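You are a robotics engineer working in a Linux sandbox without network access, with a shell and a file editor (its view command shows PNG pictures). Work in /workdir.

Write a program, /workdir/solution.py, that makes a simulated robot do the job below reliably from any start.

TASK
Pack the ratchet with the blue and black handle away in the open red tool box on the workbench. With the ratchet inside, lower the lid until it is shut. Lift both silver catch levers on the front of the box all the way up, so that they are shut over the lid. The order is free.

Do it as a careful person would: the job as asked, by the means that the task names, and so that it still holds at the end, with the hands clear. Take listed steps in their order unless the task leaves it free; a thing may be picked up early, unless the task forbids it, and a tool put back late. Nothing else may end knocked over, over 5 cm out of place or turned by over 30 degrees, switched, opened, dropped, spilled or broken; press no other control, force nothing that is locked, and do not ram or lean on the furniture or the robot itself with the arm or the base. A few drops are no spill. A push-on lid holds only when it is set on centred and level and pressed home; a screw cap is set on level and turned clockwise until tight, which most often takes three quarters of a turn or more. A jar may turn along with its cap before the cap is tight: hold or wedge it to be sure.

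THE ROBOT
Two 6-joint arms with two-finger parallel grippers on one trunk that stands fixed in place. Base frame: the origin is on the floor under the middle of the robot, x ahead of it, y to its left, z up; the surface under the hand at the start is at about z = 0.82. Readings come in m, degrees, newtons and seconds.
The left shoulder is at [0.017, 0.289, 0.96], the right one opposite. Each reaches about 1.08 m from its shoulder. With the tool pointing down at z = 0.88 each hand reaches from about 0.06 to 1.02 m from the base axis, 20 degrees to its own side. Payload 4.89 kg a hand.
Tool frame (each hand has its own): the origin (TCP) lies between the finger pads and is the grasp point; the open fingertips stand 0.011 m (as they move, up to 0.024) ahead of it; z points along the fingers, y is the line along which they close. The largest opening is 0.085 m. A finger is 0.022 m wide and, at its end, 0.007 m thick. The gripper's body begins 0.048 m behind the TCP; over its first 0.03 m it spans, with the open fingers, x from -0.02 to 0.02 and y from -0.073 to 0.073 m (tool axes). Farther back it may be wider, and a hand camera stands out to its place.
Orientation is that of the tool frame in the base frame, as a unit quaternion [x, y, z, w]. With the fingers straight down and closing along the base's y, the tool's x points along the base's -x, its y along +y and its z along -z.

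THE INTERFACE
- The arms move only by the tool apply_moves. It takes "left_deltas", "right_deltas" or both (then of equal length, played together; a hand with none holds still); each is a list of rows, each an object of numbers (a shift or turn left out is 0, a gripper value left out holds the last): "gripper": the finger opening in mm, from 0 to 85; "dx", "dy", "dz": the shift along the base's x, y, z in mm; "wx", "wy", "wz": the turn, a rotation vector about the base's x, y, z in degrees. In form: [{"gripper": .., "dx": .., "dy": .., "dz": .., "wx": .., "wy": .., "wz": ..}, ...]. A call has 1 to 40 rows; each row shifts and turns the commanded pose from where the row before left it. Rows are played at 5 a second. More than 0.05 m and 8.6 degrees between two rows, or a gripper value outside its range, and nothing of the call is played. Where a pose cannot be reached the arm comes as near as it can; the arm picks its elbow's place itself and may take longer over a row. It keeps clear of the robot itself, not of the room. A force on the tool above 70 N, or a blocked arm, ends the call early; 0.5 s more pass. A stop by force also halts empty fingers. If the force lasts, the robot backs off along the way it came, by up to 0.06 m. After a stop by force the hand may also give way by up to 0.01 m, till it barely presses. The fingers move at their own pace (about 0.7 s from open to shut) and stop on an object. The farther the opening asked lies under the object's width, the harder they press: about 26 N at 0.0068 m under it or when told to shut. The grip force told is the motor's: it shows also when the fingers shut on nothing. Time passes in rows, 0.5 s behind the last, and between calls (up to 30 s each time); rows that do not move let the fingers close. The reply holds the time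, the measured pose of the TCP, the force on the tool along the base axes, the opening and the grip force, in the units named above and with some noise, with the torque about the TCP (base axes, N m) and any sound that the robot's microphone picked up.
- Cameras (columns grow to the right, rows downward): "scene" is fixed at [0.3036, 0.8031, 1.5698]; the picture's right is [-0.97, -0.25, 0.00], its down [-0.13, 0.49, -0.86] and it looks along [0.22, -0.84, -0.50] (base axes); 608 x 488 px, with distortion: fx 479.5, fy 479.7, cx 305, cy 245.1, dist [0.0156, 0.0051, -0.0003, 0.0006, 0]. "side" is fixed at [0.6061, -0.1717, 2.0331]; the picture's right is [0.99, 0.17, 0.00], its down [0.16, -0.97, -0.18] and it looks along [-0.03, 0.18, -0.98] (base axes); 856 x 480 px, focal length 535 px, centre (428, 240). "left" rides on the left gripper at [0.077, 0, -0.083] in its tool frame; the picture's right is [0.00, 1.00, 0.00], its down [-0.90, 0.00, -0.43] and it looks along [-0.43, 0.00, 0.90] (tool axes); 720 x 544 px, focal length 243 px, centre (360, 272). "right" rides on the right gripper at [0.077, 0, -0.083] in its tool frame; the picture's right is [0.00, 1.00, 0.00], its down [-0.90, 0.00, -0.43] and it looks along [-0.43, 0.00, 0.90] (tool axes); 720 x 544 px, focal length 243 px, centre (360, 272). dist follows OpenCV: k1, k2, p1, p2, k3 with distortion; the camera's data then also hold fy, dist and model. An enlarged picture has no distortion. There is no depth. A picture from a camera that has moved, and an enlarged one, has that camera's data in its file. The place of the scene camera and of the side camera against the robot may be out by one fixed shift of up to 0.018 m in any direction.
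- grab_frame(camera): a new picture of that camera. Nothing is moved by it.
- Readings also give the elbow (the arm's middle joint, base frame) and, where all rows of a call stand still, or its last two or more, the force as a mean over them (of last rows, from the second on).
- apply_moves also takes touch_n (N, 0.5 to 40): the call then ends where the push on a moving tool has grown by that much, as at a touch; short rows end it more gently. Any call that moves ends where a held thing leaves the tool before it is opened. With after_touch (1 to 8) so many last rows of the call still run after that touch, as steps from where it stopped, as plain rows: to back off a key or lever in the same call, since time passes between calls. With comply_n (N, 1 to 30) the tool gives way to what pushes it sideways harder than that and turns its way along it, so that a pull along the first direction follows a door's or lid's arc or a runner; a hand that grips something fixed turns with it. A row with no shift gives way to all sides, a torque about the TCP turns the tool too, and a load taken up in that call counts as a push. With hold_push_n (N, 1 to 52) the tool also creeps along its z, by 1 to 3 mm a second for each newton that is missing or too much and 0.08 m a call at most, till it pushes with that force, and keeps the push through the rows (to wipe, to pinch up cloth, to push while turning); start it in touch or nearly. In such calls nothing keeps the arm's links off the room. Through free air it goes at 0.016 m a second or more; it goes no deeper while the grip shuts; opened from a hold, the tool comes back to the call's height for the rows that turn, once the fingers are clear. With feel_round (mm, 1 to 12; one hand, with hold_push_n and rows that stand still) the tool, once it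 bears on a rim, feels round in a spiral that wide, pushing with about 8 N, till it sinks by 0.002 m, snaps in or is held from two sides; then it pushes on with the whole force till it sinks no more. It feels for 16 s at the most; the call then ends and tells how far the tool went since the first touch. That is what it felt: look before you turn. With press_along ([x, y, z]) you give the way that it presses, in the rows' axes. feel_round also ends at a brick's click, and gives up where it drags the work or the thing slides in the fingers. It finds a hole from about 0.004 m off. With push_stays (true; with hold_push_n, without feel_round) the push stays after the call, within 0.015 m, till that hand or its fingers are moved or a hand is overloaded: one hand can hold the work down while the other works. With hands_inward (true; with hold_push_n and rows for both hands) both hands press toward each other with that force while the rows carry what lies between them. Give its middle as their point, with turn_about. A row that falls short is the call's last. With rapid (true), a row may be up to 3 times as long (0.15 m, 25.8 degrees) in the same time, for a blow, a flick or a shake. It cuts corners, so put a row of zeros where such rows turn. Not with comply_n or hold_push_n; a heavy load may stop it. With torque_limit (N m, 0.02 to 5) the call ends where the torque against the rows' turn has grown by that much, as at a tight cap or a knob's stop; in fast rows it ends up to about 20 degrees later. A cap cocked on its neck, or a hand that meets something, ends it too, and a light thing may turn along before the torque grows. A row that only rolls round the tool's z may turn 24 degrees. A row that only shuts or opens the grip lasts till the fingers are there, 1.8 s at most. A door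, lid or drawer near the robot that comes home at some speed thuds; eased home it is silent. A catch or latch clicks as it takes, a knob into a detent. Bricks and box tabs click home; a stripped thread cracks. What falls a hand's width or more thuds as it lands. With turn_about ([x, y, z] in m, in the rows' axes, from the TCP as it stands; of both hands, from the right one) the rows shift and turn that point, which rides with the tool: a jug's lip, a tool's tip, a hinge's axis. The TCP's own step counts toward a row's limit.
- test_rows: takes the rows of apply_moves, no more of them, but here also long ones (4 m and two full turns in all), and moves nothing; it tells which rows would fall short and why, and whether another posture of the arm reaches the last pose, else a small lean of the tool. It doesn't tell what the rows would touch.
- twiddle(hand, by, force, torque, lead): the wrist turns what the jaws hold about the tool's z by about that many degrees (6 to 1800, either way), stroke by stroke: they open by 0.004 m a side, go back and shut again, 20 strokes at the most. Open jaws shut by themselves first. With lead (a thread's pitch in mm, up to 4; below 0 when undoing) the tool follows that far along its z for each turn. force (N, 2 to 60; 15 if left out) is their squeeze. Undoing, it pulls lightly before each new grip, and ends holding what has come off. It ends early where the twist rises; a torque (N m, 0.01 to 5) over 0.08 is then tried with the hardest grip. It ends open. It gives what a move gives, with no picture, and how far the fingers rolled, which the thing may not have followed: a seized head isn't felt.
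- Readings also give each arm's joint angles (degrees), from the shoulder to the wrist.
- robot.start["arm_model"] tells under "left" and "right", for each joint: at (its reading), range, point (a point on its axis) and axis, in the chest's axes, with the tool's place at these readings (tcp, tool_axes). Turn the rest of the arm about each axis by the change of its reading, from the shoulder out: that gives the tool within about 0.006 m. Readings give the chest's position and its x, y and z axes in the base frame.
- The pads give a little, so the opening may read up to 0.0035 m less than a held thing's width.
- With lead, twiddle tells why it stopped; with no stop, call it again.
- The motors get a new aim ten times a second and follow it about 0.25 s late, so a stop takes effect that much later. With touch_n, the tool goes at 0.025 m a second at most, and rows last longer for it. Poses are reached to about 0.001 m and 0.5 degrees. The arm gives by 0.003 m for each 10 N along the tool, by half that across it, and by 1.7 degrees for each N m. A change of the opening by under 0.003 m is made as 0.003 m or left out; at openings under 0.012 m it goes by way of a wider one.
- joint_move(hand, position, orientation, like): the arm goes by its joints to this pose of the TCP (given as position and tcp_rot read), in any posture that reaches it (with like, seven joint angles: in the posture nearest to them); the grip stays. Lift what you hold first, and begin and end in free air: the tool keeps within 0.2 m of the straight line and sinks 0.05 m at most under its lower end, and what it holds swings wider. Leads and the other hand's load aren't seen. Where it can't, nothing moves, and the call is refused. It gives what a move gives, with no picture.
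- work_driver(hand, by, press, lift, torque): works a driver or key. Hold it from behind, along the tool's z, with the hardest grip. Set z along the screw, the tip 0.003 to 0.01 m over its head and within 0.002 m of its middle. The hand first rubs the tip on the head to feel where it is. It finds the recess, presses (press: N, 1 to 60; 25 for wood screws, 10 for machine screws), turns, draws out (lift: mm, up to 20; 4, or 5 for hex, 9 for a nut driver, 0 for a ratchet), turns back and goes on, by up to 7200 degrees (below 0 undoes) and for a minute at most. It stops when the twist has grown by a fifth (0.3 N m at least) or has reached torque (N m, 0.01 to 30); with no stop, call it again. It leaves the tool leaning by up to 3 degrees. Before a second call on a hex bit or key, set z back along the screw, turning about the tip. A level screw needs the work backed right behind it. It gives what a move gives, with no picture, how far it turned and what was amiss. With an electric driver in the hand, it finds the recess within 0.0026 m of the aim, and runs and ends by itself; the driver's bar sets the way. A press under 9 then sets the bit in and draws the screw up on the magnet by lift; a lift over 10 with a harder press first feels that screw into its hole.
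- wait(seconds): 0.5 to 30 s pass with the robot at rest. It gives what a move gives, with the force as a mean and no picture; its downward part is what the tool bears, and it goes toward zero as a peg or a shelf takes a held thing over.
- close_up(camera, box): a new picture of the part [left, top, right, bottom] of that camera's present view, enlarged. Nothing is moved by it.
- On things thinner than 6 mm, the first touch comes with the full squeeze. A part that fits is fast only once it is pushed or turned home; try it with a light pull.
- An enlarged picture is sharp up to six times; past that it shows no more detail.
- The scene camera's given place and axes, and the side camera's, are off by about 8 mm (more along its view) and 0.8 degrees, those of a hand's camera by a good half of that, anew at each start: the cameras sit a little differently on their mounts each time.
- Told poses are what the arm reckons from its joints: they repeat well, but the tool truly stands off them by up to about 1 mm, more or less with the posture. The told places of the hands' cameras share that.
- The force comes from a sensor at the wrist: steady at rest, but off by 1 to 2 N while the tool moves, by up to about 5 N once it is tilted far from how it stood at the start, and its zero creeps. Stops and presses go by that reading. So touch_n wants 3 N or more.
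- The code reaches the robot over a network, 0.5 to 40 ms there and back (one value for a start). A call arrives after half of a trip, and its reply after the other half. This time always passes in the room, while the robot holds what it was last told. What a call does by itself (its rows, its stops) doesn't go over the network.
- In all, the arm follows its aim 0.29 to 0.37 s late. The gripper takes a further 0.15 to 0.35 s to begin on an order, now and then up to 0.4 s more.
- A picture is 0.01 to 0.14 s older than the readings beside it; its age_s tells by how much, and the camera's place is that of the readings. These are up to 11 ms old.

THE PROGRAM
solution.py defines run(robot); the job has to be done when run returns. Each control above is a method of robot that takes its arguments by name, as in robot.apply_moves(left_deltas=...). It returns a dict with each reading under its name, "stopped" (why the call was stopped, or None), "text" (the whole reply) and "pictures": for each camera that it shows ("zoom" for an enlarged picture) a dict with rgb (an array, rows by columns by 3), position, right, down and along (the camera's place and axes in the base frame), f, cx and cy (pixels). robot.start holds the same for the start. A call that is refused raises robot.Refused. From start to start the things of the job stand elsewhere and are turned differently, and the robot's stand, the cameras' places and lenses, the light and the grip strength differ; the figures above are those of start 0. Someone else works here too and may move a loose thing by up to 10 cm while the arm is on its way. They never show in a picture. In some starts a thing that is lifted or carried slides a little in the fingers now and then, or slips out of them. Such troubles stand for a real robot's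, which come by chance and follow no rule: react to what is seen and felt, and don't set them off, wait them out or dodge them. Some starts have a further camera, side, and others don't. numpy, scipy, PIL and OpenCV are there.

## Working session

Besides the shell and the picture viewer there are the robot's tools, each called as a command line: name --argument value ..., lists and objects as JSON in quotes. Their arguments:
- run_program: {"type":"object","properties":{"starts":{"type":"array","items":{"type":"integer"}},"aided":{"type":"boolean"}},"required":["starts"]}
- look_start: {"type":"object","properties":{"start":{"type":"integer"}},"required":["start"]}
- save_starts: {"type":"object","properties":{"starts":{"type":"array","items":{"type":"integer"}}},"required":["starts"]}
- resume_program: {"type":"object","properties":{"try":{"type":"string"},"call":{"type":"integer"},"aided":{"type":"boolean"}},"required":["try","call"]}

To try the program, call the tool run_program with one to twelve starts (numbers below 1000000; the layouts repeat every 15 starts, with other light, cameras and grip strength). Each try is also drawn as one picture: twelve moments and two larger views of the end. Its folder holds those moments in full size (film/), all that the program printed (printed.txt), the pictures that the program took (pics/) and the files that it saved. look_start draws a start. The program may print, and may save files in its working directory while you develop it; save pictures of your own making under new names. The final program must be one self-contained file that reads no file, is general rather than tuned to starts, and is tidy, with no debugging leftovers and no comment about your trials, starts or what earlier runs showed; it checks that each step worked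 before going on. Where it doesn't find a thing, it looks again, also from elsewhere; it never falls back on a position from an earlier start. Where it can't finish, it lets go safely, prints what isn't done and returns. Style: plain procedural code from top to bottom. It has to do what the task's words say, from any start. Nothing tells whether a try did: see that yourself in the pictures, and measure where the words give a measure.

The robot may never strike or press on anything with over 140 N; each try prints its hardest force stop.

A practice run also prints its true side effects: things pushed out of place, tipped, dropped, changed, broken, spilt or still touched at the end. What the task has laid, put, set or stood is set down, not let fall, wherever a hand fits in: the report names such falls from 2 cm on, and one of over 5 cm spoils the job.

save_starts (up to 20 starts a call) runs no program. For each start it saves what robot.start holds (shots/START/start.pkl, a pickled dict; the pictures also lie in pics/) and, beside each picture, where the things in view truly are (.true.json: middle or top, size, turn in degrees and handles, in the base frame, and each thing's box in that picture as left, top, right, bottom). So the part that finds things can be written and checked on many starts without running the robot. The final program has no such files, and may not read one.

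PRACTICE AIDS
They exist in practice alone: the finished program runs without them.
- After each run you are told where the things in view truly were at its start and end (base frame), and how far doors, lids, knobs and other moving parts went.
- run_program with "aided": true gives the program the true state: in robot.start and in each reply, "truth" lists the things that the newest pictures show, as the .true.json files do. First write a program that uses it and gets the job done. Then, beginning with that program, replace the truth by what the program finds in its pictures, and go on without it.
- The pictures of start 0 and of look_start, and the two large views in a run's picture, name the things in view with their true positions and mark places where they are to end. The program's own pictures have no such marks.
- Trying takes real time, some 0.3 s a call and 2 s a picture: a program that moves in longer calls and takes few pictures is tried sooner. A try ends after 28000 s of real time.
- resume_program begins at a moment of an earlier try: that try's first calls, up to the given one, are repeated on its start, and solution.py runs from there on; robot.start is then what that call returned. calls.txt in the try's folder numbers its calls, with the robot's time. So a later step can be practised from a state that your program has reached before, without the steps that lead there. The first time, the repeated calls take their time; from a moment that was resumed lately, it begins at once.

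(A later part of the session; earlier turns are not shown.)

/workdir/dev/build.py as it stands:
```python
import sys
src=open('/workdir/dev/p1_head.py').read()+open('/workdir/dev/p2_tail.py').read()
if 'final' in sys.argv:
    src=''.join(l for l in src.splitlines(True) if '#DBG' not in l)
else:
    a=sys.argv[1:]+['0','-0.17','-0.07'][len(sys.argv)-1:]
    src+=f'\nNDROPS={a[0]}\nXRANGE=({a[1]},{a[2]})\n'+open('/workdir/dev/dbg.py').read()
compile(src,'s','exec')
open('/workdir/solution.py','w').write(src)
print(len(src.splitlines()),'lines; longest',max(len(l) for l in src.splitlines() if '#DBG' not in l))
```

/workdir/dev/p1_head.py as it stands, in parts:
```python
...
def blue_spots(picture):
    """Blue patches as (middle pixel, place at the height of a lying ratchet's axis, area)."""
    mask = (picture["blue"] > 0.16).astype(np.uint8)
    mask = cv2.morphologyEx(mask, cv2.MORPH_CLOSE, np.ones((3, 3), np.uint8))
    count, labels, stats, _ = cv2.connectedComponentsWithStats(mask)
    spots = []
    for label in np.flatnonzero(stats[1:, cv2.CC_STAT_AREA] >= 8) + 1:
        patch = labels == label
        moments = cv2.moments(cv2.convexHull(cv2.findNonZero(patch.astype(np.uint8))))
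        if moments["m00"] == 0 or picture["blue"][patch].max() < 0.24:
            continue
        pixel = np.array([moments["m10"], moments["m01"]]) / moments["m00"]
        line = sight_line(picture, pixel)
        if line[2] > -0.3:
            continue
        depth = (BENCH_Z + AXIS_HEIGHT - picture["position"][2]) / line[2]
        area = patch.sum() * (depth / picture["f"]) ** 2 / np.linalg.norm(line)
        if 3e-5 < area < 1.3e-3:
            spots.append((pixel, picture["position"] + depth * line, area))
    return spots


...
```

```bash
cd /workdir && sed -n 461,900p solution.py
```

```text
def travel(job, hand, pose, **options):
    return move(job, hand, route(job, hand, pose_of(job, hand), pose), **options)


def park(job, hand):
    rest = np.array([0.36, 0.54 * SIDES[hand], BENCH_Z + 0.43]), DOWN
    return apart(pose_of(job, hand), rest)[0] < 0.02 or travel(job, hand, rest)


def make_room(job, hand):
    """Parks the other hand."""
    return park(job, "right" if hand == "left" else "left")


def can_go(job, hand, way):
    """Whether the hand can travel to the start of the way and follow it, the other hand parked."""
    if not in_reach(job, hand, way) or not make_room(job, hand):
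        return False
    start = pose_of(job, hand)
    thinned = way[:-1:len(way) // 25 + 1] + way[-1:]
    rows = rows_through(start, route(job, hand, start, way[0]) + thinned, 2.0, 180.0)
    text = job["robot"].test_rows(**{hand + "_deltas": rows})["text"]
    return "every row is in reach" in text


def snapshot(job, hand):
    return prepared(job["robot"].grab_frame(camera=hand)["pictures"][hand], hand)


def look(job, hand):
    return remounted(snapshot(job, hand), job["mounts"][hand])


def lookouts(job):
    """Takes the hands in turn to places that overlook the bench, and yields the one to look with."""
    places = [(hand, (np.array([x, y, BENCH_Z + 0.42]), spin("z", heading) * DOWN))
              for hand, x, y, heading in LOOKOUTS]
    if job["box"] is not None:
        places.insert(2, ("left", at_box(job["box"], (-0.02, 0.05, 0.3), -80, 10)))
    for hand, pose in places:
        if can_go(job, hand, [pose]) and travel(job, hand, pose):
            yield hand


# ---------------------------------------------------------------- keeping track of the box

def place_box(job, pictures, trust):
    """Updates the box, open or shut, from the pictures, searching anew if it is not where it was."""
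    for search in (False, True):
        box = search_box(pictures) if search else job["box"]
        if box is not None:
            fits = [fit_box(pictures, np.r_[box[:4], lid], job["mounts"], trust) for lid in (LID_OPEN, 0)]
            match, box, mounts = max(fits, key=lambda fit: fit[0])
            if match > 0:
                job["box"], job["mounts"] = box, mounts
                return True
    return False


def survey(job):
    """Finds the box, then measures it and the cameras' mounts from three sides."""
    pictures = [prepared(job["robot"].start["pictures"][hand], hand) for hand in SIDES]
    if not (place_box(job, pictures, 1)
            or any(place_box(job, [snapshot(job, hand)], 1) for hand in lookouts(job))):
        return False
    views = [at_box(job["box"], point, heading) for point, heading in
             (((-0.16, -0.06, 0.36), 75), ((-0.14, 0.2, 0.36), -70), ((-0.24, 0.0, 0.36), 0))]
    for hand in SIDES:
        closer = [snapshot(job, hand) for view in views
                  if can_go(job, hand, [view]) and travel(job, hand, view)]
        if len(closer) > 1 and (place_box(job, pictures + closer, 1) or place_box(job, closer, 1)):
            job["first box"] = job["box"]
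            return True
    return False


def view_box(job, hand):
    """Measures the box anew from in front. Returns the picture, or None if that fails."""
    for point, heading, lean in (((-0.24, 0.0, 0.3), 0, 15), ((-0.2, 0.15 * SIDES[hand], 0.4), 0, 0)):
        view = at_box(job["box"], point, heading, lean)
        if can_go(job, hand, [view]) and travel(job, hand, view):
            picture = snapshot(job, hand)
            if place_box(job, [picture], 10):
                return remounted(picture, job["mounts"][hand])
    return None


# ---------------------------------------------------------------- the ratchet

def locate_ratchet(job):
    """Looks for the ratchet from where the hands are, and then from elsewhere."""
    for hand in chain(sorted(SIDES, key=lambda hand: hand != job["hand"]), lookouts(job)):
        ratchet = find_ratchet(look(job, hand))
        if ratchet is not None:
            return ratchet
    return None


def hold_pose(ratchet, grasp):
    """The pose in which the fingers take the lying ratchet, their tips just off the surface."""
    collar, axis = ratchet
    rotation = spin("z", bearing(axis)) * grasp["tilt"] * DOWN
    x, y, z = rotation.as_matrix().T
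    corner = FINGER_HALF_WIDTH * abs(x[2]) + (grasp["opening"] / 2 + 0.004) * abs(y[2])
    depth = (0.0035 + corner - AXIS_HEIGHT) / z[2]
    return collar + grasp["along"] * axis + (depth - FINGERTIP) * z, rotation


def approach_way(ratchet, grasp):
    hold = hold_pose(ratchet, grasp)
    return [aloft(backed(hold, 0.13))] + [backed(hold, gap) for gap in (0.13, 0.1, 0.075, 0.05, 0.025, 0)]


def grasps(job, ratchet, missed):
    """Ways to take the ratchet: balanced and upright ones first, by the hand nearer to it and the box.

    missed lists the places along it where a grip has failed; each gets one more chance.
    """
    found = []
    spots = [*product([BALANCE], (0, 12, -12, 24, -24)), *product((0.07, -0.03, -0.07), (0, 12, -12))]
    spots = [(along, roll) for along, roll in spots if missed.count(along) < 2]
    for hand, (along, roll), pitch, flip in product(SIDES, spots, (0, 15, -15, 30, -30), (0, 180)):
        grasp = {"hand": hand, "along": along, "tilt": spin("x", roll) * spin("y", pitch) * spin("z", flip),
                 "opening": 0.032 if along == BALANCE and (roll or missed) else 0.045}
        hold = hold_pose(ratchet, grasp)
        nearness = SIDES[hand] * (hold[0][1] + job["box"][1])
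        cost = (1000 * (along != BALANCE) + abs(pitch) + 2.5 * abs(roll) - 100 * nearness
                + 0.05 * abs(arm_shape(job, hand, hold)[2]))
        found.append((cost, grasp))
    return [grasp for _, grasp in sorted(found, key=lambda item: item[0])]


def lift_way(box, ratchet, grasp):
    """Out from under the levers if need be, then up, and in from the edge of the bench."""
    hold = hold_pose(ratchet, grasp)
    ends = to_box(box, ratchet[0] + np.outer([BUTT, HEAD], ratchet[1]))
    forward = spin("z", box[3]).apply([1, 0, 0])
    in_front = np.abs(ends[:, 1]).min() < 0.22 and ends[:, 0].min() < BODY[0][0]
    out = max(0.0, ends[:, 0].max() - LEVER_TIP + 0.03) if in_front else 0.0
    low = hold[0] + 0.015 * UP - out * forward, hold[1]
    high = aloft((low[0] + np.clip(-0.34 - ends[:, 0].mean(), 0, 0.1) * forward, hold[1]))
    return [raised(hold, 0.015)] + [(point, hold[1]) for point in np.linspace(low[0], high[0], 5)]


def lay_way(job, start, grasp):
    """From start, in between the levers, to above the box and in two more poses down to its floor."""
    box, hand = job["box"], grasp["hand"]
    options = []
    for turn, x, y, lean in product((90, -90), (0, 0.02, -0.02), (0, 0.05, -0.05), (0, 12, 24)):
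        axis = spin("z", box[3] + turn).apply([1, 0, 0])
        collars = to_base(box, [(-0.25, 0, AXIS_HEIGHT), (-0.07, 0, AXIS_HEIGHT), (x, y, AXIS_HEIGHT)])
        holds = [hold_pose((collar - MIDDLE * axis, axis), grasp) for collar in collars]
        leaning = Rot.from_rotvec(-lean * np.sign(turn) * axis, degrees=True)
        way = [aloft((position, leaning * rotation)) for position, rotation in holds]
        roll = arm_shape(job, hand, way[-1])[2] - arm_shape(job, hand, start)[2]
        options.append((lean + 500 * abs(x) + 100 * abs(y) + 0.1 * abs(roll),
                        way + [raised(holds[-1], 0.06), raised(holds[-1], 0.001)]))
    for _, way in sorted(options, key=lambda option: option[0]):
        if in_reach(job, hand, way) and clear_of_box(box, way[::-1], grasp["opening"], 0.015):
            return route(job, hand, start, way[0])[:-1] + way
    return None


def shift_way(box, ratchet, grasp):
    """A short low way to the middle of the box if the ratchet is in it, or else away from the box."""
    hold = hold_pose(ratchet, grasp)
    middle = ratchet[0] + MIDDLE * ratchet[1]
    spot = to_base(box, (0, 0, 0) if inside_box(box, ratchet) else (-0.32, -0.05, 0))
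    shift = (spot - middle) * [1, 1, 0]
    goal = hold[0] + shift * min(1.0, 0.1 / np.linalg.norm(shift)), hold[1]
    height = 0.06 if grasp["along"] == BALANCE else 0.003
    return [raised(hold, height), raised(goal, height), goal]


def plan_move(job, ratchet, missed):
    """A grasp that fits, the way to take with it and whether that is a carry to the box; or None."""
    box = job["box"]
    for grasp in grasps(job, ratchet, missed):
        approach = approach_way(ratchet, grasp)
        if not (in_reach(job, grasp["hand"], approach)
                and clear_of_box(box, approach[::-1], grasp["opening"], 0.007)):
            continue
        carry = grasp["along"] == BALANCE and not inside_box(box, ratchet)
        way = (lift_way if carry else shift_way)(box, ratchet, grasp)
        onward = lay_way(job, way[-1], grasp) if carry else []
        if (onward is not None and clear_of_box(box, way, grasp["opening"], 0.007)
                and can_go(job, grasp["hand"], approach + way + onward)):
            return grasp, way, carry
    return None


def holding(job, hand):
    return opening_of(job, hand) > 0.006


def take_hold(job, ratchet, grasp):
    """Comes down on the ratchet, looking twice on the way, and grips it. Returns whether that worked."""
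    hand = grasp["hand"]
    if not travel(job, hand, backed(hold_pose(ratchet, grasp), 0.13), opening=grasp["opening"]):
        return False
    for gap in (0.06, 0.0):
        seen = find_ratchet(look(job, hand))
        if seen is None or np.linalg.norm(seen[0] - ratchet[0]) > 0.015 or seen[1] @ ratchet[1] < 0.98:
            return False
        ratchet = seen
        hold = hold_pose(ratchet, grasp)
        move(job, hand, [backed(hold, 0.06), backed(hold, gap)], step=0.02, touch_n=6)
        if apart(pose_of(job, hand), backed(hold, gap))[0] > 0.004:
            return False
    width = set_fingers(job, hand, 0)
    if grasp["along"] != BALANCE:
        return holding(job, hand)
    collars = [np.linalg.norm(place - ratchet[0]) for _, place, _ in blue_spots(look(job, hand))]
    return 0.009 < width < 0.02 and min(collars, default=1.0) < 0.015


def let_go(job, hand, opening):
    """Opens the fingers and takes the hand back and up."""
    set_fingers(job, hand, opening)
    here = pose_of(job, hand)
    back = backed(here, np.clip(TRAVEL_Z - here[0][2], 0, 0.1))
    return move(job, hand, [back, way_up(job, hand, back)], step=0.025)


def set_down(job, hand, goal):
    """Lowers the ratchet until it lies. Returns whether it came to rest at the goal's height."""
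    move(job, hand, [goal], step=0.01, touch_n=6)
    return holding(job, hand) and pose_of(job, hand)[0][2] < goal[0][2] + 0.012


def lay_in_box(job, grasp):
    """Carries the lifted ratchet over the box, checks the box's place, and sets the ratchet down."""
    hand = grasp["hand"]
    for _ in range(3):
        way = lay_way(job, pose_of(job, hand), grasp)
        if way is None or not move(job, hand, way[:-2], step=0.035):
            return False
        edges, seen = outline(look(job, hand), job["box"], 8)
        if len(edges) < 0.6 * seen:
            view_box(job, hand)
        elif move(job, hand, way[-2:-1], touch_n=6) and set_down(job, hand, way[-1]):
            return True
        else:
            move(job, hand, way[-3:-2], step=0.02)
        if not holding(job, hand):
            return False
    return False


def move_ratchet(job, grasp, way, carry):
    """Moves the held ratchet as planned, or else puts it back. Returns whether it is laid in the box."""
    hand = grasp["hand"]
    hold = pose_of(job, hand)
    if carry:
        done = move(job, hand, way, step=0.025) and lay_in_box(job, grasp)
    else:
        done = move(job, hand, way[:-1], step=0.01) and set_down(job, hand, way[-1])
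    if not done and holding(job, hand):
        travel(job, hand, raised(hold, 0.06), step=0.025)
        set_down(job, hand, hold)
    return done and grasp["along"] == BALANCE


def rake_out(job, ratchet):
    """Reaches down the front wall between the levers and draws what lies there onto the open bench.

    If there is no room for the fingertips behind it, they first ease the box back a little.
    """
    box = job["box"]
    y = 0.0 if ratchet is None else np.clip(to_box(box, ratchet[0] + MIDDLE * ratchet[1])[1], -0.02, 0.02)
    above, wall, floor, out = (edge_pose(box, (x, y, z), 28) for x, z in
                               ((-0.12, 0.2), (-0.104, 0.06), (-0.104, 0.014), (-0.27, 0.014)))
    hand = next((hand for hand in SIDES if can_go(job, hand, [above, wall, floor, out])), None)
    if hand is None or not travel(job, hand, above, opening=0.05):
        return
    move(job, hand, [wall, floor], touch_n=6)
    height = pose_of(job, hand)[0][2] - floor[0][2]
    if 0.005 < height < 0.03 and np.linalg.norm((box - job["first box"])[:2]) < 0.024:
        move(job, hand, [wall, edge_pose(box, (-0.078, y, 0.06), 28)], touch_n=25)
        move(job, hand, [edge_pose(box, (-0.085, y, 0.06), 28)])
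        move(job, hand, [edge_pose(box, (-0.085, y, 0.014), 28)], touch_n=12)
        height = pose_of(job, hand)[0][2] - floor[0][2]
    move(job, hand, [raised(out, height)], touch_n=25)
    let_go(job, hand, 0.05)
    view_box(job, hand)


def pack_ratchet(job):
    """Looks, takes and lays until a picture shows the ratchet lying in the box."""
    laid, missed, rakes = False, [], 0
    for _ in range(40):
        ratchet = locate_ratchet(job)
        inside = ratchet is not None and inside_box(job["box"], ratchet)
        if inside and laid:
            return True
        plan = None if ratchet is None else plan_move(job, ratchet, missed)
        if plan is None:
            if inside or rakes > 3:
                return inside
            print("The ratchet is out of sight or reach; clearing the front of the box.")
            rake_out(job, ratchet)
            missed, rakes = [], rakes + 1
            continue
        grasp, way, carry = plan
        if take_hold(job, ratchet, grasp):
            laid, missed, rakes = move_ratchet(job, grasp, way, carry), [], 0
            if not holding(job, grasp["hand"]):
                print("The ratchet slipped out of the fingers; looking for it again.")
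        else:
            print("The ratchet could not be taken where it was seen; looking again.")
            laid, missed = False, missed + [grasp["along"]]
        let_go(job, grasp["hand"], grasp["opening"])
    return False


# ---------------------------------------------------------------- the lid

def hook_pose(box, heading, angle, pitch, gap=0.0):
    """The open hand, pitch below level, with its far finger behind the tab of the lid at this angle."""
    position, rotation = at_box(box, swung((TAB_END, 0, TAB_TOP), HINGE, angle), heading, 90 - pitch)
    depth = min(0.008 / np.cos(np.radians(angle - pitch)), 0.016)
    inward = rotation.apply([0, np.sign(heading), 0])
    return position + (depth - 0.0224) * rotation.apply(UP) + (HOOK_OPENING / 2 - gap) * inward, rotation


def pinch_pose(box, heading, angle, pitch):
    """The hand, pitch below level, with its fingertips on the tab of the lid at this angle."""
    return backed(at_box(box, swung((TAB_END, 0, TAB_MIDDLE), HINGE, angle), heading, 90 - pitch), 0.016)


def lid_ways(box, hand, first_pitch, last_pitch):
    """Ways to come behind the tab, to draw the lid to its balance, to lower it, and to ease it home."""
    heading = 90 * SIDES[hand]
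    behind = hook_pose(box, heading, LID_OPEN, first_pitch, 0.005)
    draw = [hook_pose(box, heading, angle, pitch)
            for angle, pitch in np.linspace((LID_OPEN, first_pitch), (last_pitch + 2, last_pitch), 10)]
    lower, home = ([pinch_pose(box, heading, angle, np.clip(angle, 15, last_pitch)) for angle in angles]
                   for angles in (np.r_[last_pitch - 3.5:25:-2.5], np.r_[25:4:-1.5, 4:-0.1:-0.25]))
    return [backed(behind, 0.08), behind], draw, lower, home


def lower_lid(job, hand, ways):
    """Hooks the lid by its tab, pinches the tab at the lid's balance and takes the lid down."""
    come, draw, lower, home = ways
    if not travel(job, hand, come[0], opening=HOOK_OPENING):
        return
    if (move(job, hand, come[1:], step=0.01, touch_n=6) and move(job, hand, draw)
            and 0.003 < set_fingers(job, hand, 0) < 0.012 and move(job, hand, lower)):
        set_fingers(job, hand, 0.016)
        move(job, hand, home, touch_n=12)
    set_fingers(job, hand, max(0.026, opening_of(job, hand)))
    move(job, hand, [backed(pose_of(job, hand), 0.07)], step=0.015)


def shut_lid(job):
    """Lowers the lid until a picture shows it shut."""
    for attempt in range(4):
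        if all(view_box(job, hand) is None for hand in SIDES):
            return False
        if job["box"][4] < 60 or attempt == 3:
            return abs(job["box"][4]) < 5
        for hand, pitches in product(SIDES, ((55, 76), (50, 70), (42, 64))):
            ways = lid_ways(job["box"], hand, *pitches)
            if can_go(job, hand, sum(ways, [])):
                lower_lid(job, hand, ways)
                break
    return False


# ---------------------------------------------------------------- the catches

def lever_ways(box, side):
    """Ways for the edge of the shut fingertips to come under a lever and to follow it up."""
    come = [(-0.22, 0, 0.2), (-0.19, 0, 0.075)]
    under = [(-0.175, 0, 0.055), (-0.15, 0, 0.052)]
    swing = [swung((LEVER_FACE, 0, 0.142), LEVER_PIVOT, -angle) for angle in np.linspace(110, 2, 19)]
    return [[edge_pose(box, np.add(point, (0, side * LEVER_Y, 0)), 48) for point in points]
            for points in (come, under, swing)]


def shut_catch(job, side):
    """Lifts one lever until it is up against the lid, and checks it in a picture."""
    for _ in range(3):
        come, under, swing = lever_ways(job["box"], side)
        hand = next((hand for hand in SIDES if can_go(job, hand, come + under + swing)), None)
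        if hand is None:
            return False
        lifted = (travel(job, hand, come[0], opening=0) and move(job, hand, come[1:], step=0.02)
                  and move(job, hand, under, step=0.01, touch_n=6)
                  and (move(job, hand, swing, touch_n=15) or "click" in job["now"]["text"]))
        move(job, hand, [backed(pose_of(job, hand), 0.07)], step=0.02)
        picture = view_box(job, hand)
        if lifted and picture is not None and lever_is_up(picture, job["box"], side):
            return True
    return False


# ---------------------------------------------------------------- the job

def stand_down(job):
    """Sets down whatever a hand still grips, and takes both hands clear."""
    for hand in SIDES:
        if holding(job, hand) and job["now"][hand + "_gripper_force"] > 5:
            here = pose_of(job, hand)
            set_down(job, hand, raised(here, BENCH_Z + FINGERTIP - here[0][2]))
            let_go(job, hand, 0.045)
    for hand in SIDES:
        park(job, hand)


def run(robot):
    start = robot.start
    shoulders = {hand: np.array(start["chest position"])
                 + np.array(start["arm_model"][hand]["point"][0]) @ np.array(start["chest axes"])
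                 for hand in SIDES}
    job = {"robot": robot, "now": start, "hand": "right", "box": None, "shoulders": shoulders,
           "mounts": {hand: np.zeros(6) for hand in SIDES}}
    to_do = ["put the ratchet in the box", "shut the lid", "shut the left catch", "shut the right catch"]
    try:
        if survey(job) and pack_ratchet(job):
            to_do.remove("put the ratchet in the box")
            if shut_lid(job):
                to_do.remove("shut the lid")
                for name, side in SIDES.items():
                    if shut_catch(job, side):
                        to_do.remove(f"shut the {name} catch")
    except robot.Refused as refusal:
        print("The robot refused a call:", refusal)
    stand_down(job)
    if to_do:
        print("Not done: " + ", ".join(to_do) + ".")
    else:
        print("The ratchet is packed, the lid is down and both catches are shut.")
```

```bash
cd /workdir && sed -i 's/    count, labels, stats, _ = cv2.connectedComponentsWithStats(mask)/    _, labels, stats, _ = cv2.connectedComponentsWithStats(mask)/' dev/p1_head.py && python3 dev/build.py final && python3 -m py_compile solution.py && grep -n "connectedComponents" solution.py && grep -c "DBG" solution.py; grep -n "open(" solution.py; wc -l solution.py; md5sum solution.py; cp solution.py dev/final_v1.py
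```

```text
894 lines; longest 108
266:    _, labels, stats, _ = cv2.connectedComponentsWithStats(mask)
0
894 solution.py
c978f8453ffa2f6d51e3970af1270097  solution.py
```

run_program --starts '[4005,4006,4007,4008,4009,4010,4011,4012,4013,4014]' --aided false

```text
start 4005: the program ran to its end; ended at 143 s after 73 calls; force stops 0; side effects: none; picture: runs/024_start4005/film.png
truly, at the start (base frame, m): ratchet middle [0.35, -0.161, 0.836], turned 106.0 degrees; tool box top [0.68, 0.08, 0.822], turned 90.0 degrees; tool box lid middle [0.851, 0.08, 1.037], turned to 105.0 degrees (shut 0.0, open 105.0); left tool box catch middle [0.553, 0.2, 0.902], turned to 100.0 degrees (shut 0.0, open 100.0); right tool box catch middle [0.553, -0.04, 0.902], turned to 100.0 degrees (shut 0.0, open 100.0)
truly, at the end (base frame, m): ratchet middle [0.619, 0.081, 0.839], turned 89.0 degrees; tool box top [0.679, 0.08, 0.822], turned 90.0 degrees; tool box lid middle [0.676, 0.08, 0.987], turned to -0.0 degrees (shut 0.0, open 105.0); left tool box catch middle [0.569, 0.2, 0.938], turned to 0.0 degrees (shut 0.0, open 100.0); right tool box catch middle [0.568, -0.04, 0.938], turned to 0.2 degrees (shut 0.0, open 100.0); 13 mm spanner middle [0.37, -0.5, 0.824], turned 0.0 degrees
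truly, parts that move: tool box lid turns from 0 (shut) to 105 (open) degrees: 105 at the start, -0 to 105 on the way, -0 at the end; left tool box catch turns from 0 (shut) to 100 (open) degrees: 100 at the start, 0 to 100 on the way, 0 at the end; right tool box catch turns from 0 (shut) to 100 (open) degrees: 100 at the start, 0.2 to 100 on the way, 0.2 at the end
The ratchet slipped out of the fingers; looking for it again.
The ratchet slipped out of the fingers; looking for it again.
The ratchet is packed, the lid is down and both catches are shut.

start 4006: the program ran to its end; ended at 124 s after 62 calls; force stops 0; side effects: none; picture: runs/024_start4006/film.png
truly, at the start (base frame, m): ratchet middle [0.355, 0.046, 0.836], turned -165.0 degrees; tool box top [0.73, 0.18, 0.822], turned 90.0 degrees; tool box lid middle [0.901, 0.18, 1.037], turned to 105.0 degrees (shut 0.0, open 105.0); left tool box catch middle [0.603, 0.3, 0.902], turned to 100.0 degrees (shut 0.0, open 100.0); right tool box catch middle [0.603, 0.06, 0.902], turned to 100.0 degrees (shut 0.0, open 100.0)
truly, at the end (base frame, m): ratchet middle [0.727, 0.182, 0.839], turned -91.0 degrees; tool box top [0.728, 0.18, 0.822], turned 90.0 degrees; tool box lid middle [0.725, 0.18, 0.987], turned to -0.0 degrees (shut 0.0, open 105.0); left tool box catch middle [0.618, 0.3, 0.938], turned to 0.0 degrees (shut 0.0, open 100.0); right tool box catch middle [0.617, 0.06, 0.938], turned to 0.2 degrees (shut 0.0, open 100.0)
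truly, parts that move: tool box lid turns from 0 (shut) to 105 (open) degrees: 105 at the start, -0 to 105 on the way, -0 at the end; left tool box catch turns from 0 (shut) to 100 (open) degrees: 100 at the start, 0 to 100 on the way, 0 at the end; right tool box catch turns from 0 (shut) to 100 (open) degrees: 100 at the start, 0.2 to 100 on the way, 0.2 at the end
The ratchet is packed, the lid is down and both catches are shut.

start 4007: the program ran to its end; ended at 124 s after 62 calls; force stops 0; side effects: none; picture: runs/024_start4007/film.png
truly, at the start (base frame, m): ratchet middle [0.334, -0.082, 0.836], turned 39.0 degrees; tool box top [0.73, 0.13, 0.822], turned 90.0 degrees; tool box lid middle [0.901, 0.13, 1.037], turned to 105.0 degrees (shut 0.0, open 105.0); left tool box catch middle [0.603, 0.25, 0.902], turned to 100.0 degrees (shut 0.0, open 100.0); right tool box catch middle [0.603, 0.01, 0.902], turned to 100.0 degrees (shut 0.0, open 100.0)
truly, at the end (base frame, m): ratchet middle [0.728, 0.131, 0.839], turned 90.0 degrees; tool box top [0.729, 0.13, 0.822], turned 90.0 degrees; tool box lid middle [0.726, 0.13, 0.987], turned to -0.0 degrees (shut 0.0, open 105.0); left tool box catch middle [0.619, 0.25, 0.938], turned to 0.0 degrees (shut 0.0, open 100.0); right tool box catch middle [0.619, 0.01, 0.938], turned to 0.2 degrees (shut 0.0, open 100.0); 13 mm spanner middle [0.42, -0.45, 0.824], turned 0.0 degrees
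truly, parts that move: tool box lid turns from 0 (shut) to 105 (open) degrees: 105 at the start, -0 to 105 on the way, -0 at the end; left tool box catch turns from 0 (shut) to 100 (open) degrees: 100 at the start, 0 to 100 on the way, 0 at the end; right tool box catch turns from 0 (shut) to 100 (open) degrees: 100 at the start, 0.2 to 100 on the way, 0.2 at the end
The ratchet is packed, the lid is down and both catches are shut.

start 4008: the program ran to its end; ended at 136 s after 64 calls; force stops 0; side effects: none; picture: runs/024_start4008/film.png
truly, at the start (base frame, m): ratchet middle [0.473, -0.105, 0.836], turned -128.0 degrees; tool box top [0.73, 0.08, 0.822], turned 90.0 degrees; tool box lid middle [0.901, 0.08, 1.037], turned to 105.0 degrees (shut 0.0, open 105.0); left tool box catch middle [0.603, 0.2, 0.902], turned to 100.0 degrees (shut 0.0, open 100.0); right tool box catch middle [0.603, -0.04, 0.902], turned to 100.0 degrees (shut 0.0, open 100.0)
truly, at the end (base frame, m): ratchet middle [0.729, 0.08, 0.839], turned -90.0 degrees; tool box top [0.729, 0.08, 0.822], turned 90.0 degrees; tool box lid middle [0.726, 0.08, 0.987], turned to -0.0 degrees (shut 0.0, open 105.0); left tool box catch middle [0.619, 0.2, 0.938], turned to 0.0 degrees (shut 0.0, open 100.0); right tool box catch middle [0.619, -0.04, 0.938], turned to 0.2 degrees (shut 0.0, open 100.0); 13 mm spanner middle [0.42, -0.5, 0.824], turned 0.0 degrees
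truly, parts that move: tool box lid turns from 0 (shut) to 105 (open) degrees: 105 at the start, -0 to 105 on the way, -0 at the end; left tool box catch turns from 0 (shut) to 100 (open) degrees: 100 at the start, 0 to 100 on the way, 0 at the end; right tool box catch turns from 0 (shut) to 100 (open) degrees: 100 at the start, 0.2 to 100 on the way, 0.2 at the end
The ratchet is packed, the lid is down and both catches are shut.

start 4009: the program ran to its end; ended at 143 s after 74 calls; force stops 0; side effects: none; picture: runs/024_start4009/film.png
truly, at the start (base frame, m): ratchet middle [0.473, 0.033, 0.836], turned -119.0 degrees; tool box top [0.68, 0.18, 0.822], turned 90.0 degrees; tool box lid middle [0.851, 0.18, 1.037], turned to 105.0 degrees (shut 0.0, open 105.0); left tool box catch middle [0.553, 0.3, 0.902], turned to 100.0 degrees (shut 0.0, open 100.0); right tool box catch middle [0.553, 0.06, 0.902], turned to 100.0 degrees (shut 0.0, open 100.0)
truly, at the end (base frame, m): ratchet middle [0.681, 0.18, 0.839], turned -90.0 degrees; tool box top [0.679, 0.18, 0.822], turned 90.0 degrees; tool box lid middle [0.677, 0.18, 0.987], turned to -0.0 degrees (shut 0.0, open 105.0); left tool box catch middle [0.57, 0.3, 0.938], turned to 0.0 degrees (shut 0.0, open 100.0); right tool box catch middle [0.57, 0.06, 0.938], turned to 0.2 degrees (shut 0.0, open 100.0); 13 mm spanner middle [0.37, -0.4, 0.824], turned 0.0 degrees
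truly, parts that move: tool box lid turns from 0 (shut) to 105 (open) degrees: 105 at the start, -0 to 105 on the way, -0 at the end; left tool box catch turns from 0 (shut) to 100 (open) degrees: 100 at the start, 0 to 100 on the way, 0 at the end; right tool box catch turns from 0 (shut) to 100 (open) degrees: 100 at the start, 0.2 to 100 on the way, 0.2 at the end
The ratchet slipped out of the fingers; looking for it again.
The ratchet is packed, the lid is down and both catches are shut.

start 4010: the program ran to its end; ended at 123 s after 62 calls; force stops 0; side effects: none; picture: runs/024_start4010/film.png
truly, at the start (base frame, m): ratchet middle [0.277, -0.055, 0.836], turned 113.0 degrees; tool box top [0.654, 0.104, 0.822], turned 92.0 degrees; tool box lid middle [0.825, 0.109, 1.037], turned to 105.0 degrees (shut 0.0, open 105.0); left tool box catch middle [0.523, 0.22, 0.902], turned to 100.0 degrees (shut 0.0, open 100.0); right tool box catch middle [0.53, -0.02, 0.902], turned to 100.0 degrees (shut 0.0, open 100.0)
truly, at the end (base frame, m): ratchet middle [0.657, 0.101, 0.839], turned 92.0 degrees; tool box top [0.654, 0.104, 0.822], turned 92.0 degrees; tool box lid middle [0.651, 0.104, 0.987], turned to -0.0 degrees (shut 0.0, open 105.0); left tool box catch middle [0.541, 0.22, 0.938], turned to 0.0 degrees (shut 0.0, open 100.0); right tool box catch middle [0.548, -0.02, 0.938], turned to 0.0 degrees (shut 0.0, open 100.0); 13 mm spanner middle [0.37, -0.5, 0.824], turned 0.0 degrees
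truly, parts that move: tool box lid turns from 0 (shut) to 105 (open) degrees: 105 at the start, -0 to 105 on the way, -0 at the end; left tool box catch turns from 0 (shut) to 100 (open) degrees: 100 at the start, -0 to 100 on the way, 0 at the end; right tool box catch turns from 0 (shut) to 100 (open) degrees: 100 at the start, -0 to 100 on the way, 0 at the end
The ratchet is packed, the lid is down and both catches are shut.

start 4011: the program ran to its end; ended at 249 s after 133 calls; force stops 0; side effects: none; picture: runs/024_start4011/film.png
truly, at the start (base frame, m): ratchet middle [0.463, -0.264, 0.836], turned -179.0 degrees; tool box top [0.78, 0.13, 0.822], turned 90.0 degrees; tool box lid middle [0.951, 0.13, 1.037], turned to 105.0 degrees (shut 0.0, open 105.0); left tool box catch middle [0.653, 0.25, 0.902], turned to 100.0 degrees (shut 0.0, open 100.0); right tool box catch middle [0.653, 0.01, 0.902], turned to 100.0 degrees (shut 0.0, open 100.0)
truly, at the end (base frame, m): ratchet middle [0.802, 0.13, 0.839], turned -90.0 degrees; tool box top [0.8, 0.13, 0.822], turned 90.0 degrees; tool box lid middle [0.797, 0.13, 0.987], turned to -0.0 degrees (shut 0.0, open 105.0); left tool box catch middle [0.689, 0.249, 0.938], turned to 0.0 degrees (shut 0.0, open 100.0); right tool box catch middle [0.69, 0.009, 0.938], turned to 0.2 degrees (shut 0.0, open 100.0)
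truly, parts that move: tool box lid turns from 0 (shut) to 105 (open) degrees: 105 at the start, -0 to 105 on the way, -0 at the end; left tool box catch turns from 0 (shut) to 100 (open) degrees: 100 at the start, 0 to 100 on the way, 0 at the end; right tool box catch turns from 0 (shut) to 100 (open) degrees: 100 at the start, 0.2 to 100 on the way, 0.2 at the end
The ratchet could not be taken where it was seen; looking again.
The ratchet slipped out of the fingers; looking for it again.
The ratchet is out of sight or reach; clearing the front of the box.
The ratchet slipped out of the fingers; looking for it again.
The ratchet slipped out of the fingers; looking for it again.
The ratchet is packed, the lid is down and both catches are shut.

start 4012: the program ran to its end; ended at 162 s after 88 calls; force stops 0; side effects: none; picture: runs/024_start4012/film.png
truly, at the start (base frame, m): ratchet middle [0.459, -0.355, 0.836], turned -38.0 degrees; tool box top [0.741, 0.165, 0.822], turned 84.0 degrees; tool box lid middle [0.911, 0.147, 1.037], turned to 105.0 degrees (shut 0.0, open 105.0); left tool box catch middle [0.627, 0.297, 0.902], turned to 100.0 degrees (shut 0.0, open 100.0); right tool box catch middle [0.602, 0.059, 0.902], turned to 100.0 degrees (shut 0.0, open 100.0)
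truly, at the end (base frame, m): ratchet middle [0.734, 0.115, 0.839], turned -96.0 degrees; tool box top [0.739, 0.165, 0.822], turned 84.0 degrees; tool box lid middle [0.736, 0.165, 0.987], turned to -0.0 degrees (shut 0.0, open 105.0); left tool box catch middle [0.642, 0.296, 0.938], turned to 0.0 degrees (shut 0.0, open 100.0); right tool box catch middle [0.617, 0.057, 0.938], turned to 0.2 degrees (shut 0.0, open 100.0); 13 mm spanner middle [0.47, -0.5, 0.824], turned 0.0 degrees
truly, parts that move: tool box lid turns from 0 (shut) to 105 (open) degrees: 105 at the start, -0 to 105 on the way, -0 at the end; left tool box catch turns from 0 (shut) to 100 (open) degrees: 100 at the start, 0 to 100 on the way, 0 at the end; right tool box catch turns from 0 (shut) to 100 (open) degrees: 100 at the start, 0.2 to 100 on the way, 0.2 at the end
The ratchet slipped out of the fingers; looking for it again.
The ratchet slipped out of the fingers; looking for it again.
The ratchet is packed, the lid is down and both catches are shut.

start 4013: the program ran to its end; ended at 135 s after 64 calls; force stops 0; side effects: none; picture: runs/024_start4013/film.png
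truly, at the start (base frame, m): ratchet middle [0.458, -0.239, 0.836], turned 18.0 degrees; tool box top [0.73, 0.08, 0.822], turned 90.0 degrees; tool box lid middle [0.901, 0.08, 1.037], turned to 105.0 degrees (shut 0.0, open 105.0); left tool box catch middle [0.603, 0.2, 0.902], turned to 100.0 degrees (shut 0.0, open 100.0); right tool box catch middle [0.603, -0.04, 0.902], turned to 100.0 degrees (shut 0.0, open 100.0)
truly, at the end (base frame, m): ratchet middle [0.731, 0.029, 0.839], turned 91.0 degrees; tool box top [0.729, 0.08, 0.822], turned 90.0 degrees; tool box lid middle [0.726, 0.08, 0.987], turned to -0.0 degrees (shut 0.0, open 105.0); left tool box catch middle [0.619, 0.2, 0.938], turned to 0.0 degrees (shut 0.0, open 100.0); right tool box catch middle [0.619, -0.04, 0.938], turned to 0.0 degrees (shut 0.0, open 100.0); 13 mm spanner middle [0.42, -0.5, 0.824], turned 0.0 degrees
truly, parts that move: tool box lid turns from 0 (shut) to 105 (open) degrees: 105 at the start, -0 to 105 on the way, -0 at the end; left tool box catch turns from 0 (shut) to 100 (open) degrees: 100 at the start, 0 to 100 on the way, 0 at the end; right tool box catch turns from 0 (shut) to 100 (open) degrees: 100 at the start, -0 to 100 on the way, 0 at the end
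The ratchet is packed, the lid is down and both catches are shut.

start 4014: the program ran to its end; ended at 2311 s after 1172 calls; force stops 0; side effects: sponge was pushed out of place; picture: runs/024_start4014/film.png
truly, at the start (base frame, m): ratchet middle [0.477, -0.329, 0.836], turned -132.0 degrees; tool box top [0.73, 0.13, 0.822], turned 90.0 degrees; tool box lid middle [0.901, 0.13, 1.037], turned to 105.0 degrees (shut 0.0, open 105.0); left tool box catch middle [0.603, 0.25, 0.902], turned to 100.0 degrees (shut 0.0, open 100.0); right tool box catch middle [0.603, 0.01, 0.902], turned to 100.0 degrees (shut 0.0, open 100.0)
truly, at the end (base frame, m): ratchet middle [0.548, -0.44, 0.837], turned -155.0 degrees; tool box top [0.73, 0.13, 0.822], turned 90.0 degrees; tool box lid middle [0.901, 0.13, 1.037], turned to 105.0 degrees (shut 0.0, open 105.0); left tool box catch middle [0.603, 0.25, 0.902], turned to 100.0 degrees (shut 0.0, open 100.0); right tool box catch middle [0.603, 0.01, 0.902], turned to 100.0 degrees (shut 0.0, open 100.0); 13 mm spanner middle [0.423, -0.483, 0.824], turned -19.0 degrees
truly, parts that move: tool box lid turns from 0 (shut) to 105 (open) degrees: 105 at the start, 105 to 105 on the way, 105 at the end; left tool box catch turns from 0 (shut) to 100 (open) degrees: 100 at the start, 100 to 100 on the way, 100 at the end; right tool box catch turns from 0 (shut) to 100 (open) degrees: 100 at the start, 100 to 100 on the way, 100 at the end
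Not done: put the ratchet in the box, shut the lid, shut the left catch, shut the right catch.
```

View /workdir/runs/024_start4014/film.png

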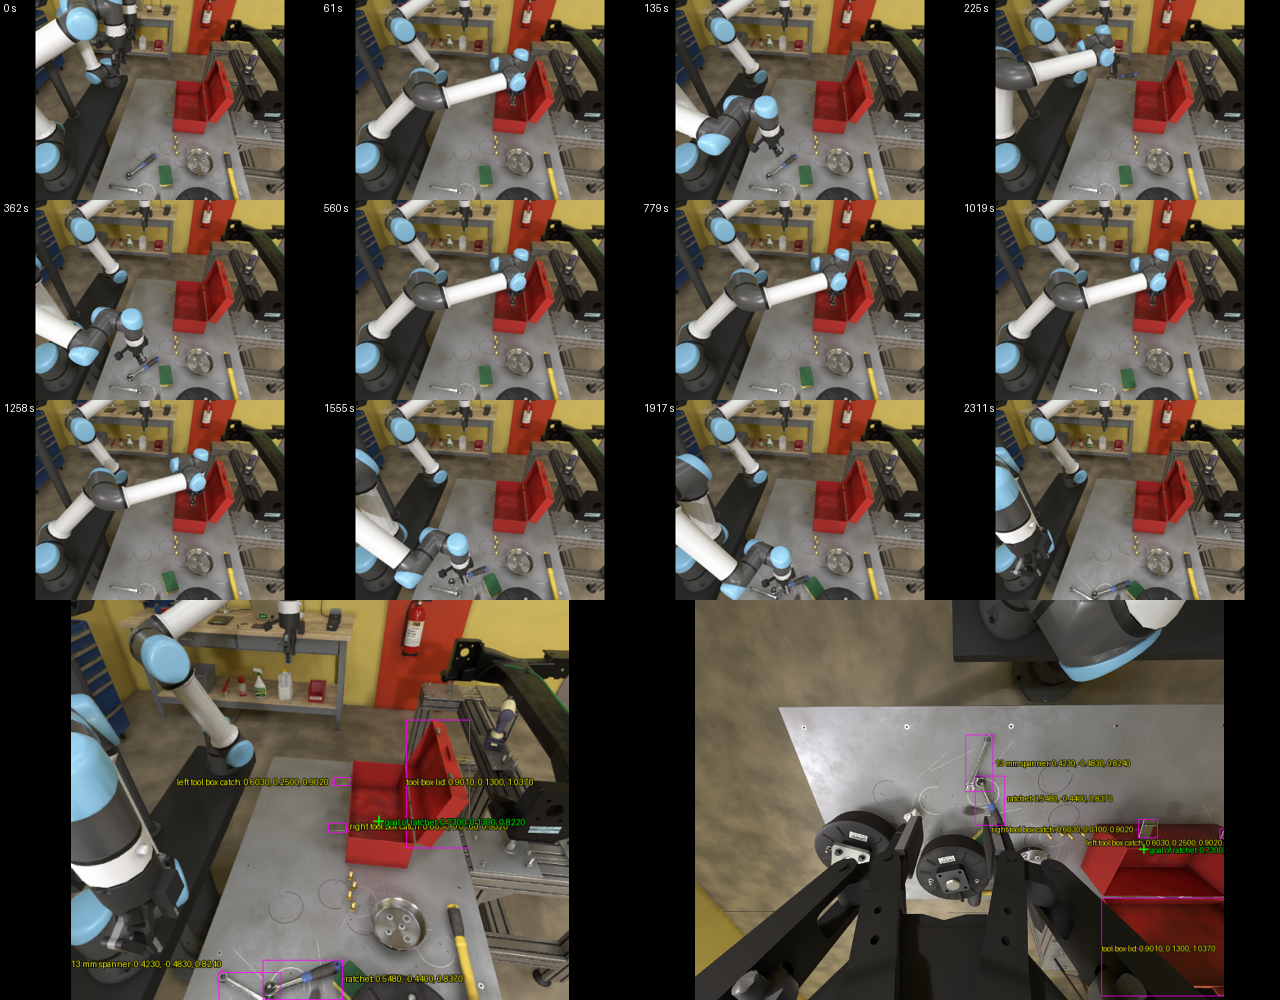

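```bash
cd /workdir/runs/024_start4014 && ls && sort printed.txt | uniq -c && head -50 printed.txt && wc -l calls.txt && head -90 calls.txt | cut -c1-220 && ls pics | head -60
```

```text
calls.txt
film
film.png
pics
printed.txt
solution.py
      1 Not done: put the ratchet in the box, shut the lid, shut the left catch, shut the right catch.
Not done: put the ratchet in the box, shut the lid, shut the left catch, shut the right catch.
1172 calls.txt
1 4.2 s apply_moves
2 4.3 s test_rows
3 7.3 s apply_moves
4 7.3 s grab_frame
5 7.5 s test_rows
6 13.0 s apply_moves
7 13.0 s grab_frame
8 13.1 s test_rows
9 16.2 s apply_moves
10 16.2 s grab_frame
11 17.8 s grab_frame
12 21.1 s apply_moves
13 21.1 s test_rows
14 23.8 s apply_moves
15 23.8 s grab_frame
16 27.4 s apply_moves
17 27.5 s grab_frame
18 30.8 s apply_moves
19 32.7 s apply_moves
20 32.7 s grab_frame
21 35.2 s apply_moves
22 40.9 s apply_moves
23 41.0 s grab_frame
24 41.1 s test_rows
25 45.0 s apply_moves
26 45.0 s grab_frame
27 51.1 s apply_moves
28 51.2 s grab_frame
29 51.3 s test_rows
30 55.1 s apply_moves
31 55.2 s grab_frame
32 61.3 s apply_moves
33 61.3 s grab_frame
34 61.5 s test_rows
35 65.3 s apply_moves
36 65.4 s grab_frame
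37 71.6 s apply_moves
38 74.7 s apply_moves
39 76.5 s apply_moves
40 78.8 s apply_moves
41 78.8 s grab_frame
42 79.0 s test_rows
43 80.1 s apply_moves
44 80.1 s grab_frame
45 83.7 s apply_moves
46 83.7 s grab_frame
47 87.1 s apply_moves
48 88.9 s apply_moves
49 89.0 s grab_frame
50 91.5 s apply_moves
51 97.3 s apply_moves
52 97.3 s grab_frame
53 97.5 s test_rows
54 101.5 s apply_moves
55 101.5 s grab_frame
56 107.7 s apply_moves
57 107.7 s grab_frame
58 107.8 s test_rows
59 111.7 s apply_moves
60 111.7 s grab_frame
61 117.8 s apply_moves
62 117.9 s grab_frame
63 118.0 s test_rows
64 121.9 s apply_moves
65 121.9 s grab_frame
66 128.2 s apply_moves
67 131.3 s apply_moves
68 133.2 s apply_moves
69 135.5 s apply_moves
70 135.5 s grab_frame
71 135.7 s test_rows
72 136.8 s apply_moves
73 136.8 s grab_frame
74 140.3 s apply_moves
75 140.4 s grab_frame
76 143.7 s apply_moves
77 145.6 s apply_moves
78 145.6 s grab_frame
79 148.2 s apply_moves
80 153.9 s apply_moves
81 153.9 s grab_frame
82 154.1 s test_rows
83 157.9 s apply_moves
84 157.9 s grab_frame
85 164.1 s apply_moves
86 164.1 s grab_frame
87 164.2 s test_rows
88 168.1 s apply_moves
89 168.1 s grab_frame
90 174.3 s apply_moves
000_left.json
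000_left.png
000_right.json
000_right.png
000_scene.json
000_scene.png
000_side.json
000_side.png
005_left.json
005_left.png
009_left.json
009_left.png
012_left.json
012_left.png
013_left.json
013_left.png
018_right.json
018_right.png
021_right.json
021_right.png
025_right.json
025_right.png
029_right.json
029_right.png
032_right.json
032_right.png
035_right.json
035_right.png
038_right.json
038_right.png
041_right.json
041_right.png
044_right.json
044_right.png
051_right.json
051_right.png
054_right.json
054_right.png
056_right.json
056_right.png
060_right.json
060_right.png
064_right.json
064_right.png
067_right.json
067_right.png
070_right.json
070_right.png
073_right.json
073_right.png
076_right.json
076_right.png
079_right.json
079_right.png
086_right.json
086_right.png
089_right.json
089_right.png
091_right.json
091_right.png
```

```bash
cd /workdir/runs/024_start4014/pics && python3 /workdir/dev/mont.py /tmp/m1.png 3 1800 025_right.png 029_right.png 032_right.png 035_right.png 038_right.png 041_right.png; cat /workdir/dev/mont.py; cat /workdir/dev/build.py
```

```text
import sys
from PIL import Image, ImageDraw
out, cols, w = sys.argv[1], int(sys.argv[2]), int(sys.argv[3])
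fs = sys.argv[4:]
ims = [Image.open(f).convert('RGB') for f in fs]
h = int(w * max(i.height / i.width for i in ims))
M = Image.new('RGB', (cols * w, ((len(ims) + cols - 1) // cols) * h))
for k, (i, f) in enumerate(zip(ims, fs)):
    i = i.resize((w, int(w * i.height / i.width)), Image.LANCZOS)
    ImageDraw.Draw(i).text((3, 3), f[-34:], fill=(0, 255, 0))
    M.paste(i, ((k % cols) * w, (k // cols) * h))
M.save(out)
import sys
src=open('/workdir/dev/p1_head.py').read()+open('/workdir/dev/p2_tail.py').read()
if 'final' in sys.argv:
    src=''.join(l for l in src.splitlines(True) if '#DBG' not in l)
else:
    a=sys.argv[1:]+['0','-0.17','-0.07'][len(sys.argv)-1:]
    src+=f'\nNDROPS={a[0]}\nXRANGE=({a[1]},{a[2]})\n'+open('/workdir/dev/dbg.py').read()
compile(src,'s','exec')
open('/workdir/solution.py','w').write(src)
print(len(src.splitlines()),'lines; longest',max(len(l) for l in src.splitlines() if '#DBG' not in l))
```

View /tmp/m1.png

```text
read_image /tmp/m1.png failed: ret.returncode=1, ret.stderr=b'convert: the picture is 5400x2720 pixels; each side may be at most 4096\n'
```

```bash
cd /workdir/runs/024_start4014/pics && python3 /workdir/dev/mont.py /tmp/m1.png 3 640 025_right.png 029_right.png 032_right.png 035_right.png 038_right.png 041_right.png
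```

```text
(no output)
```

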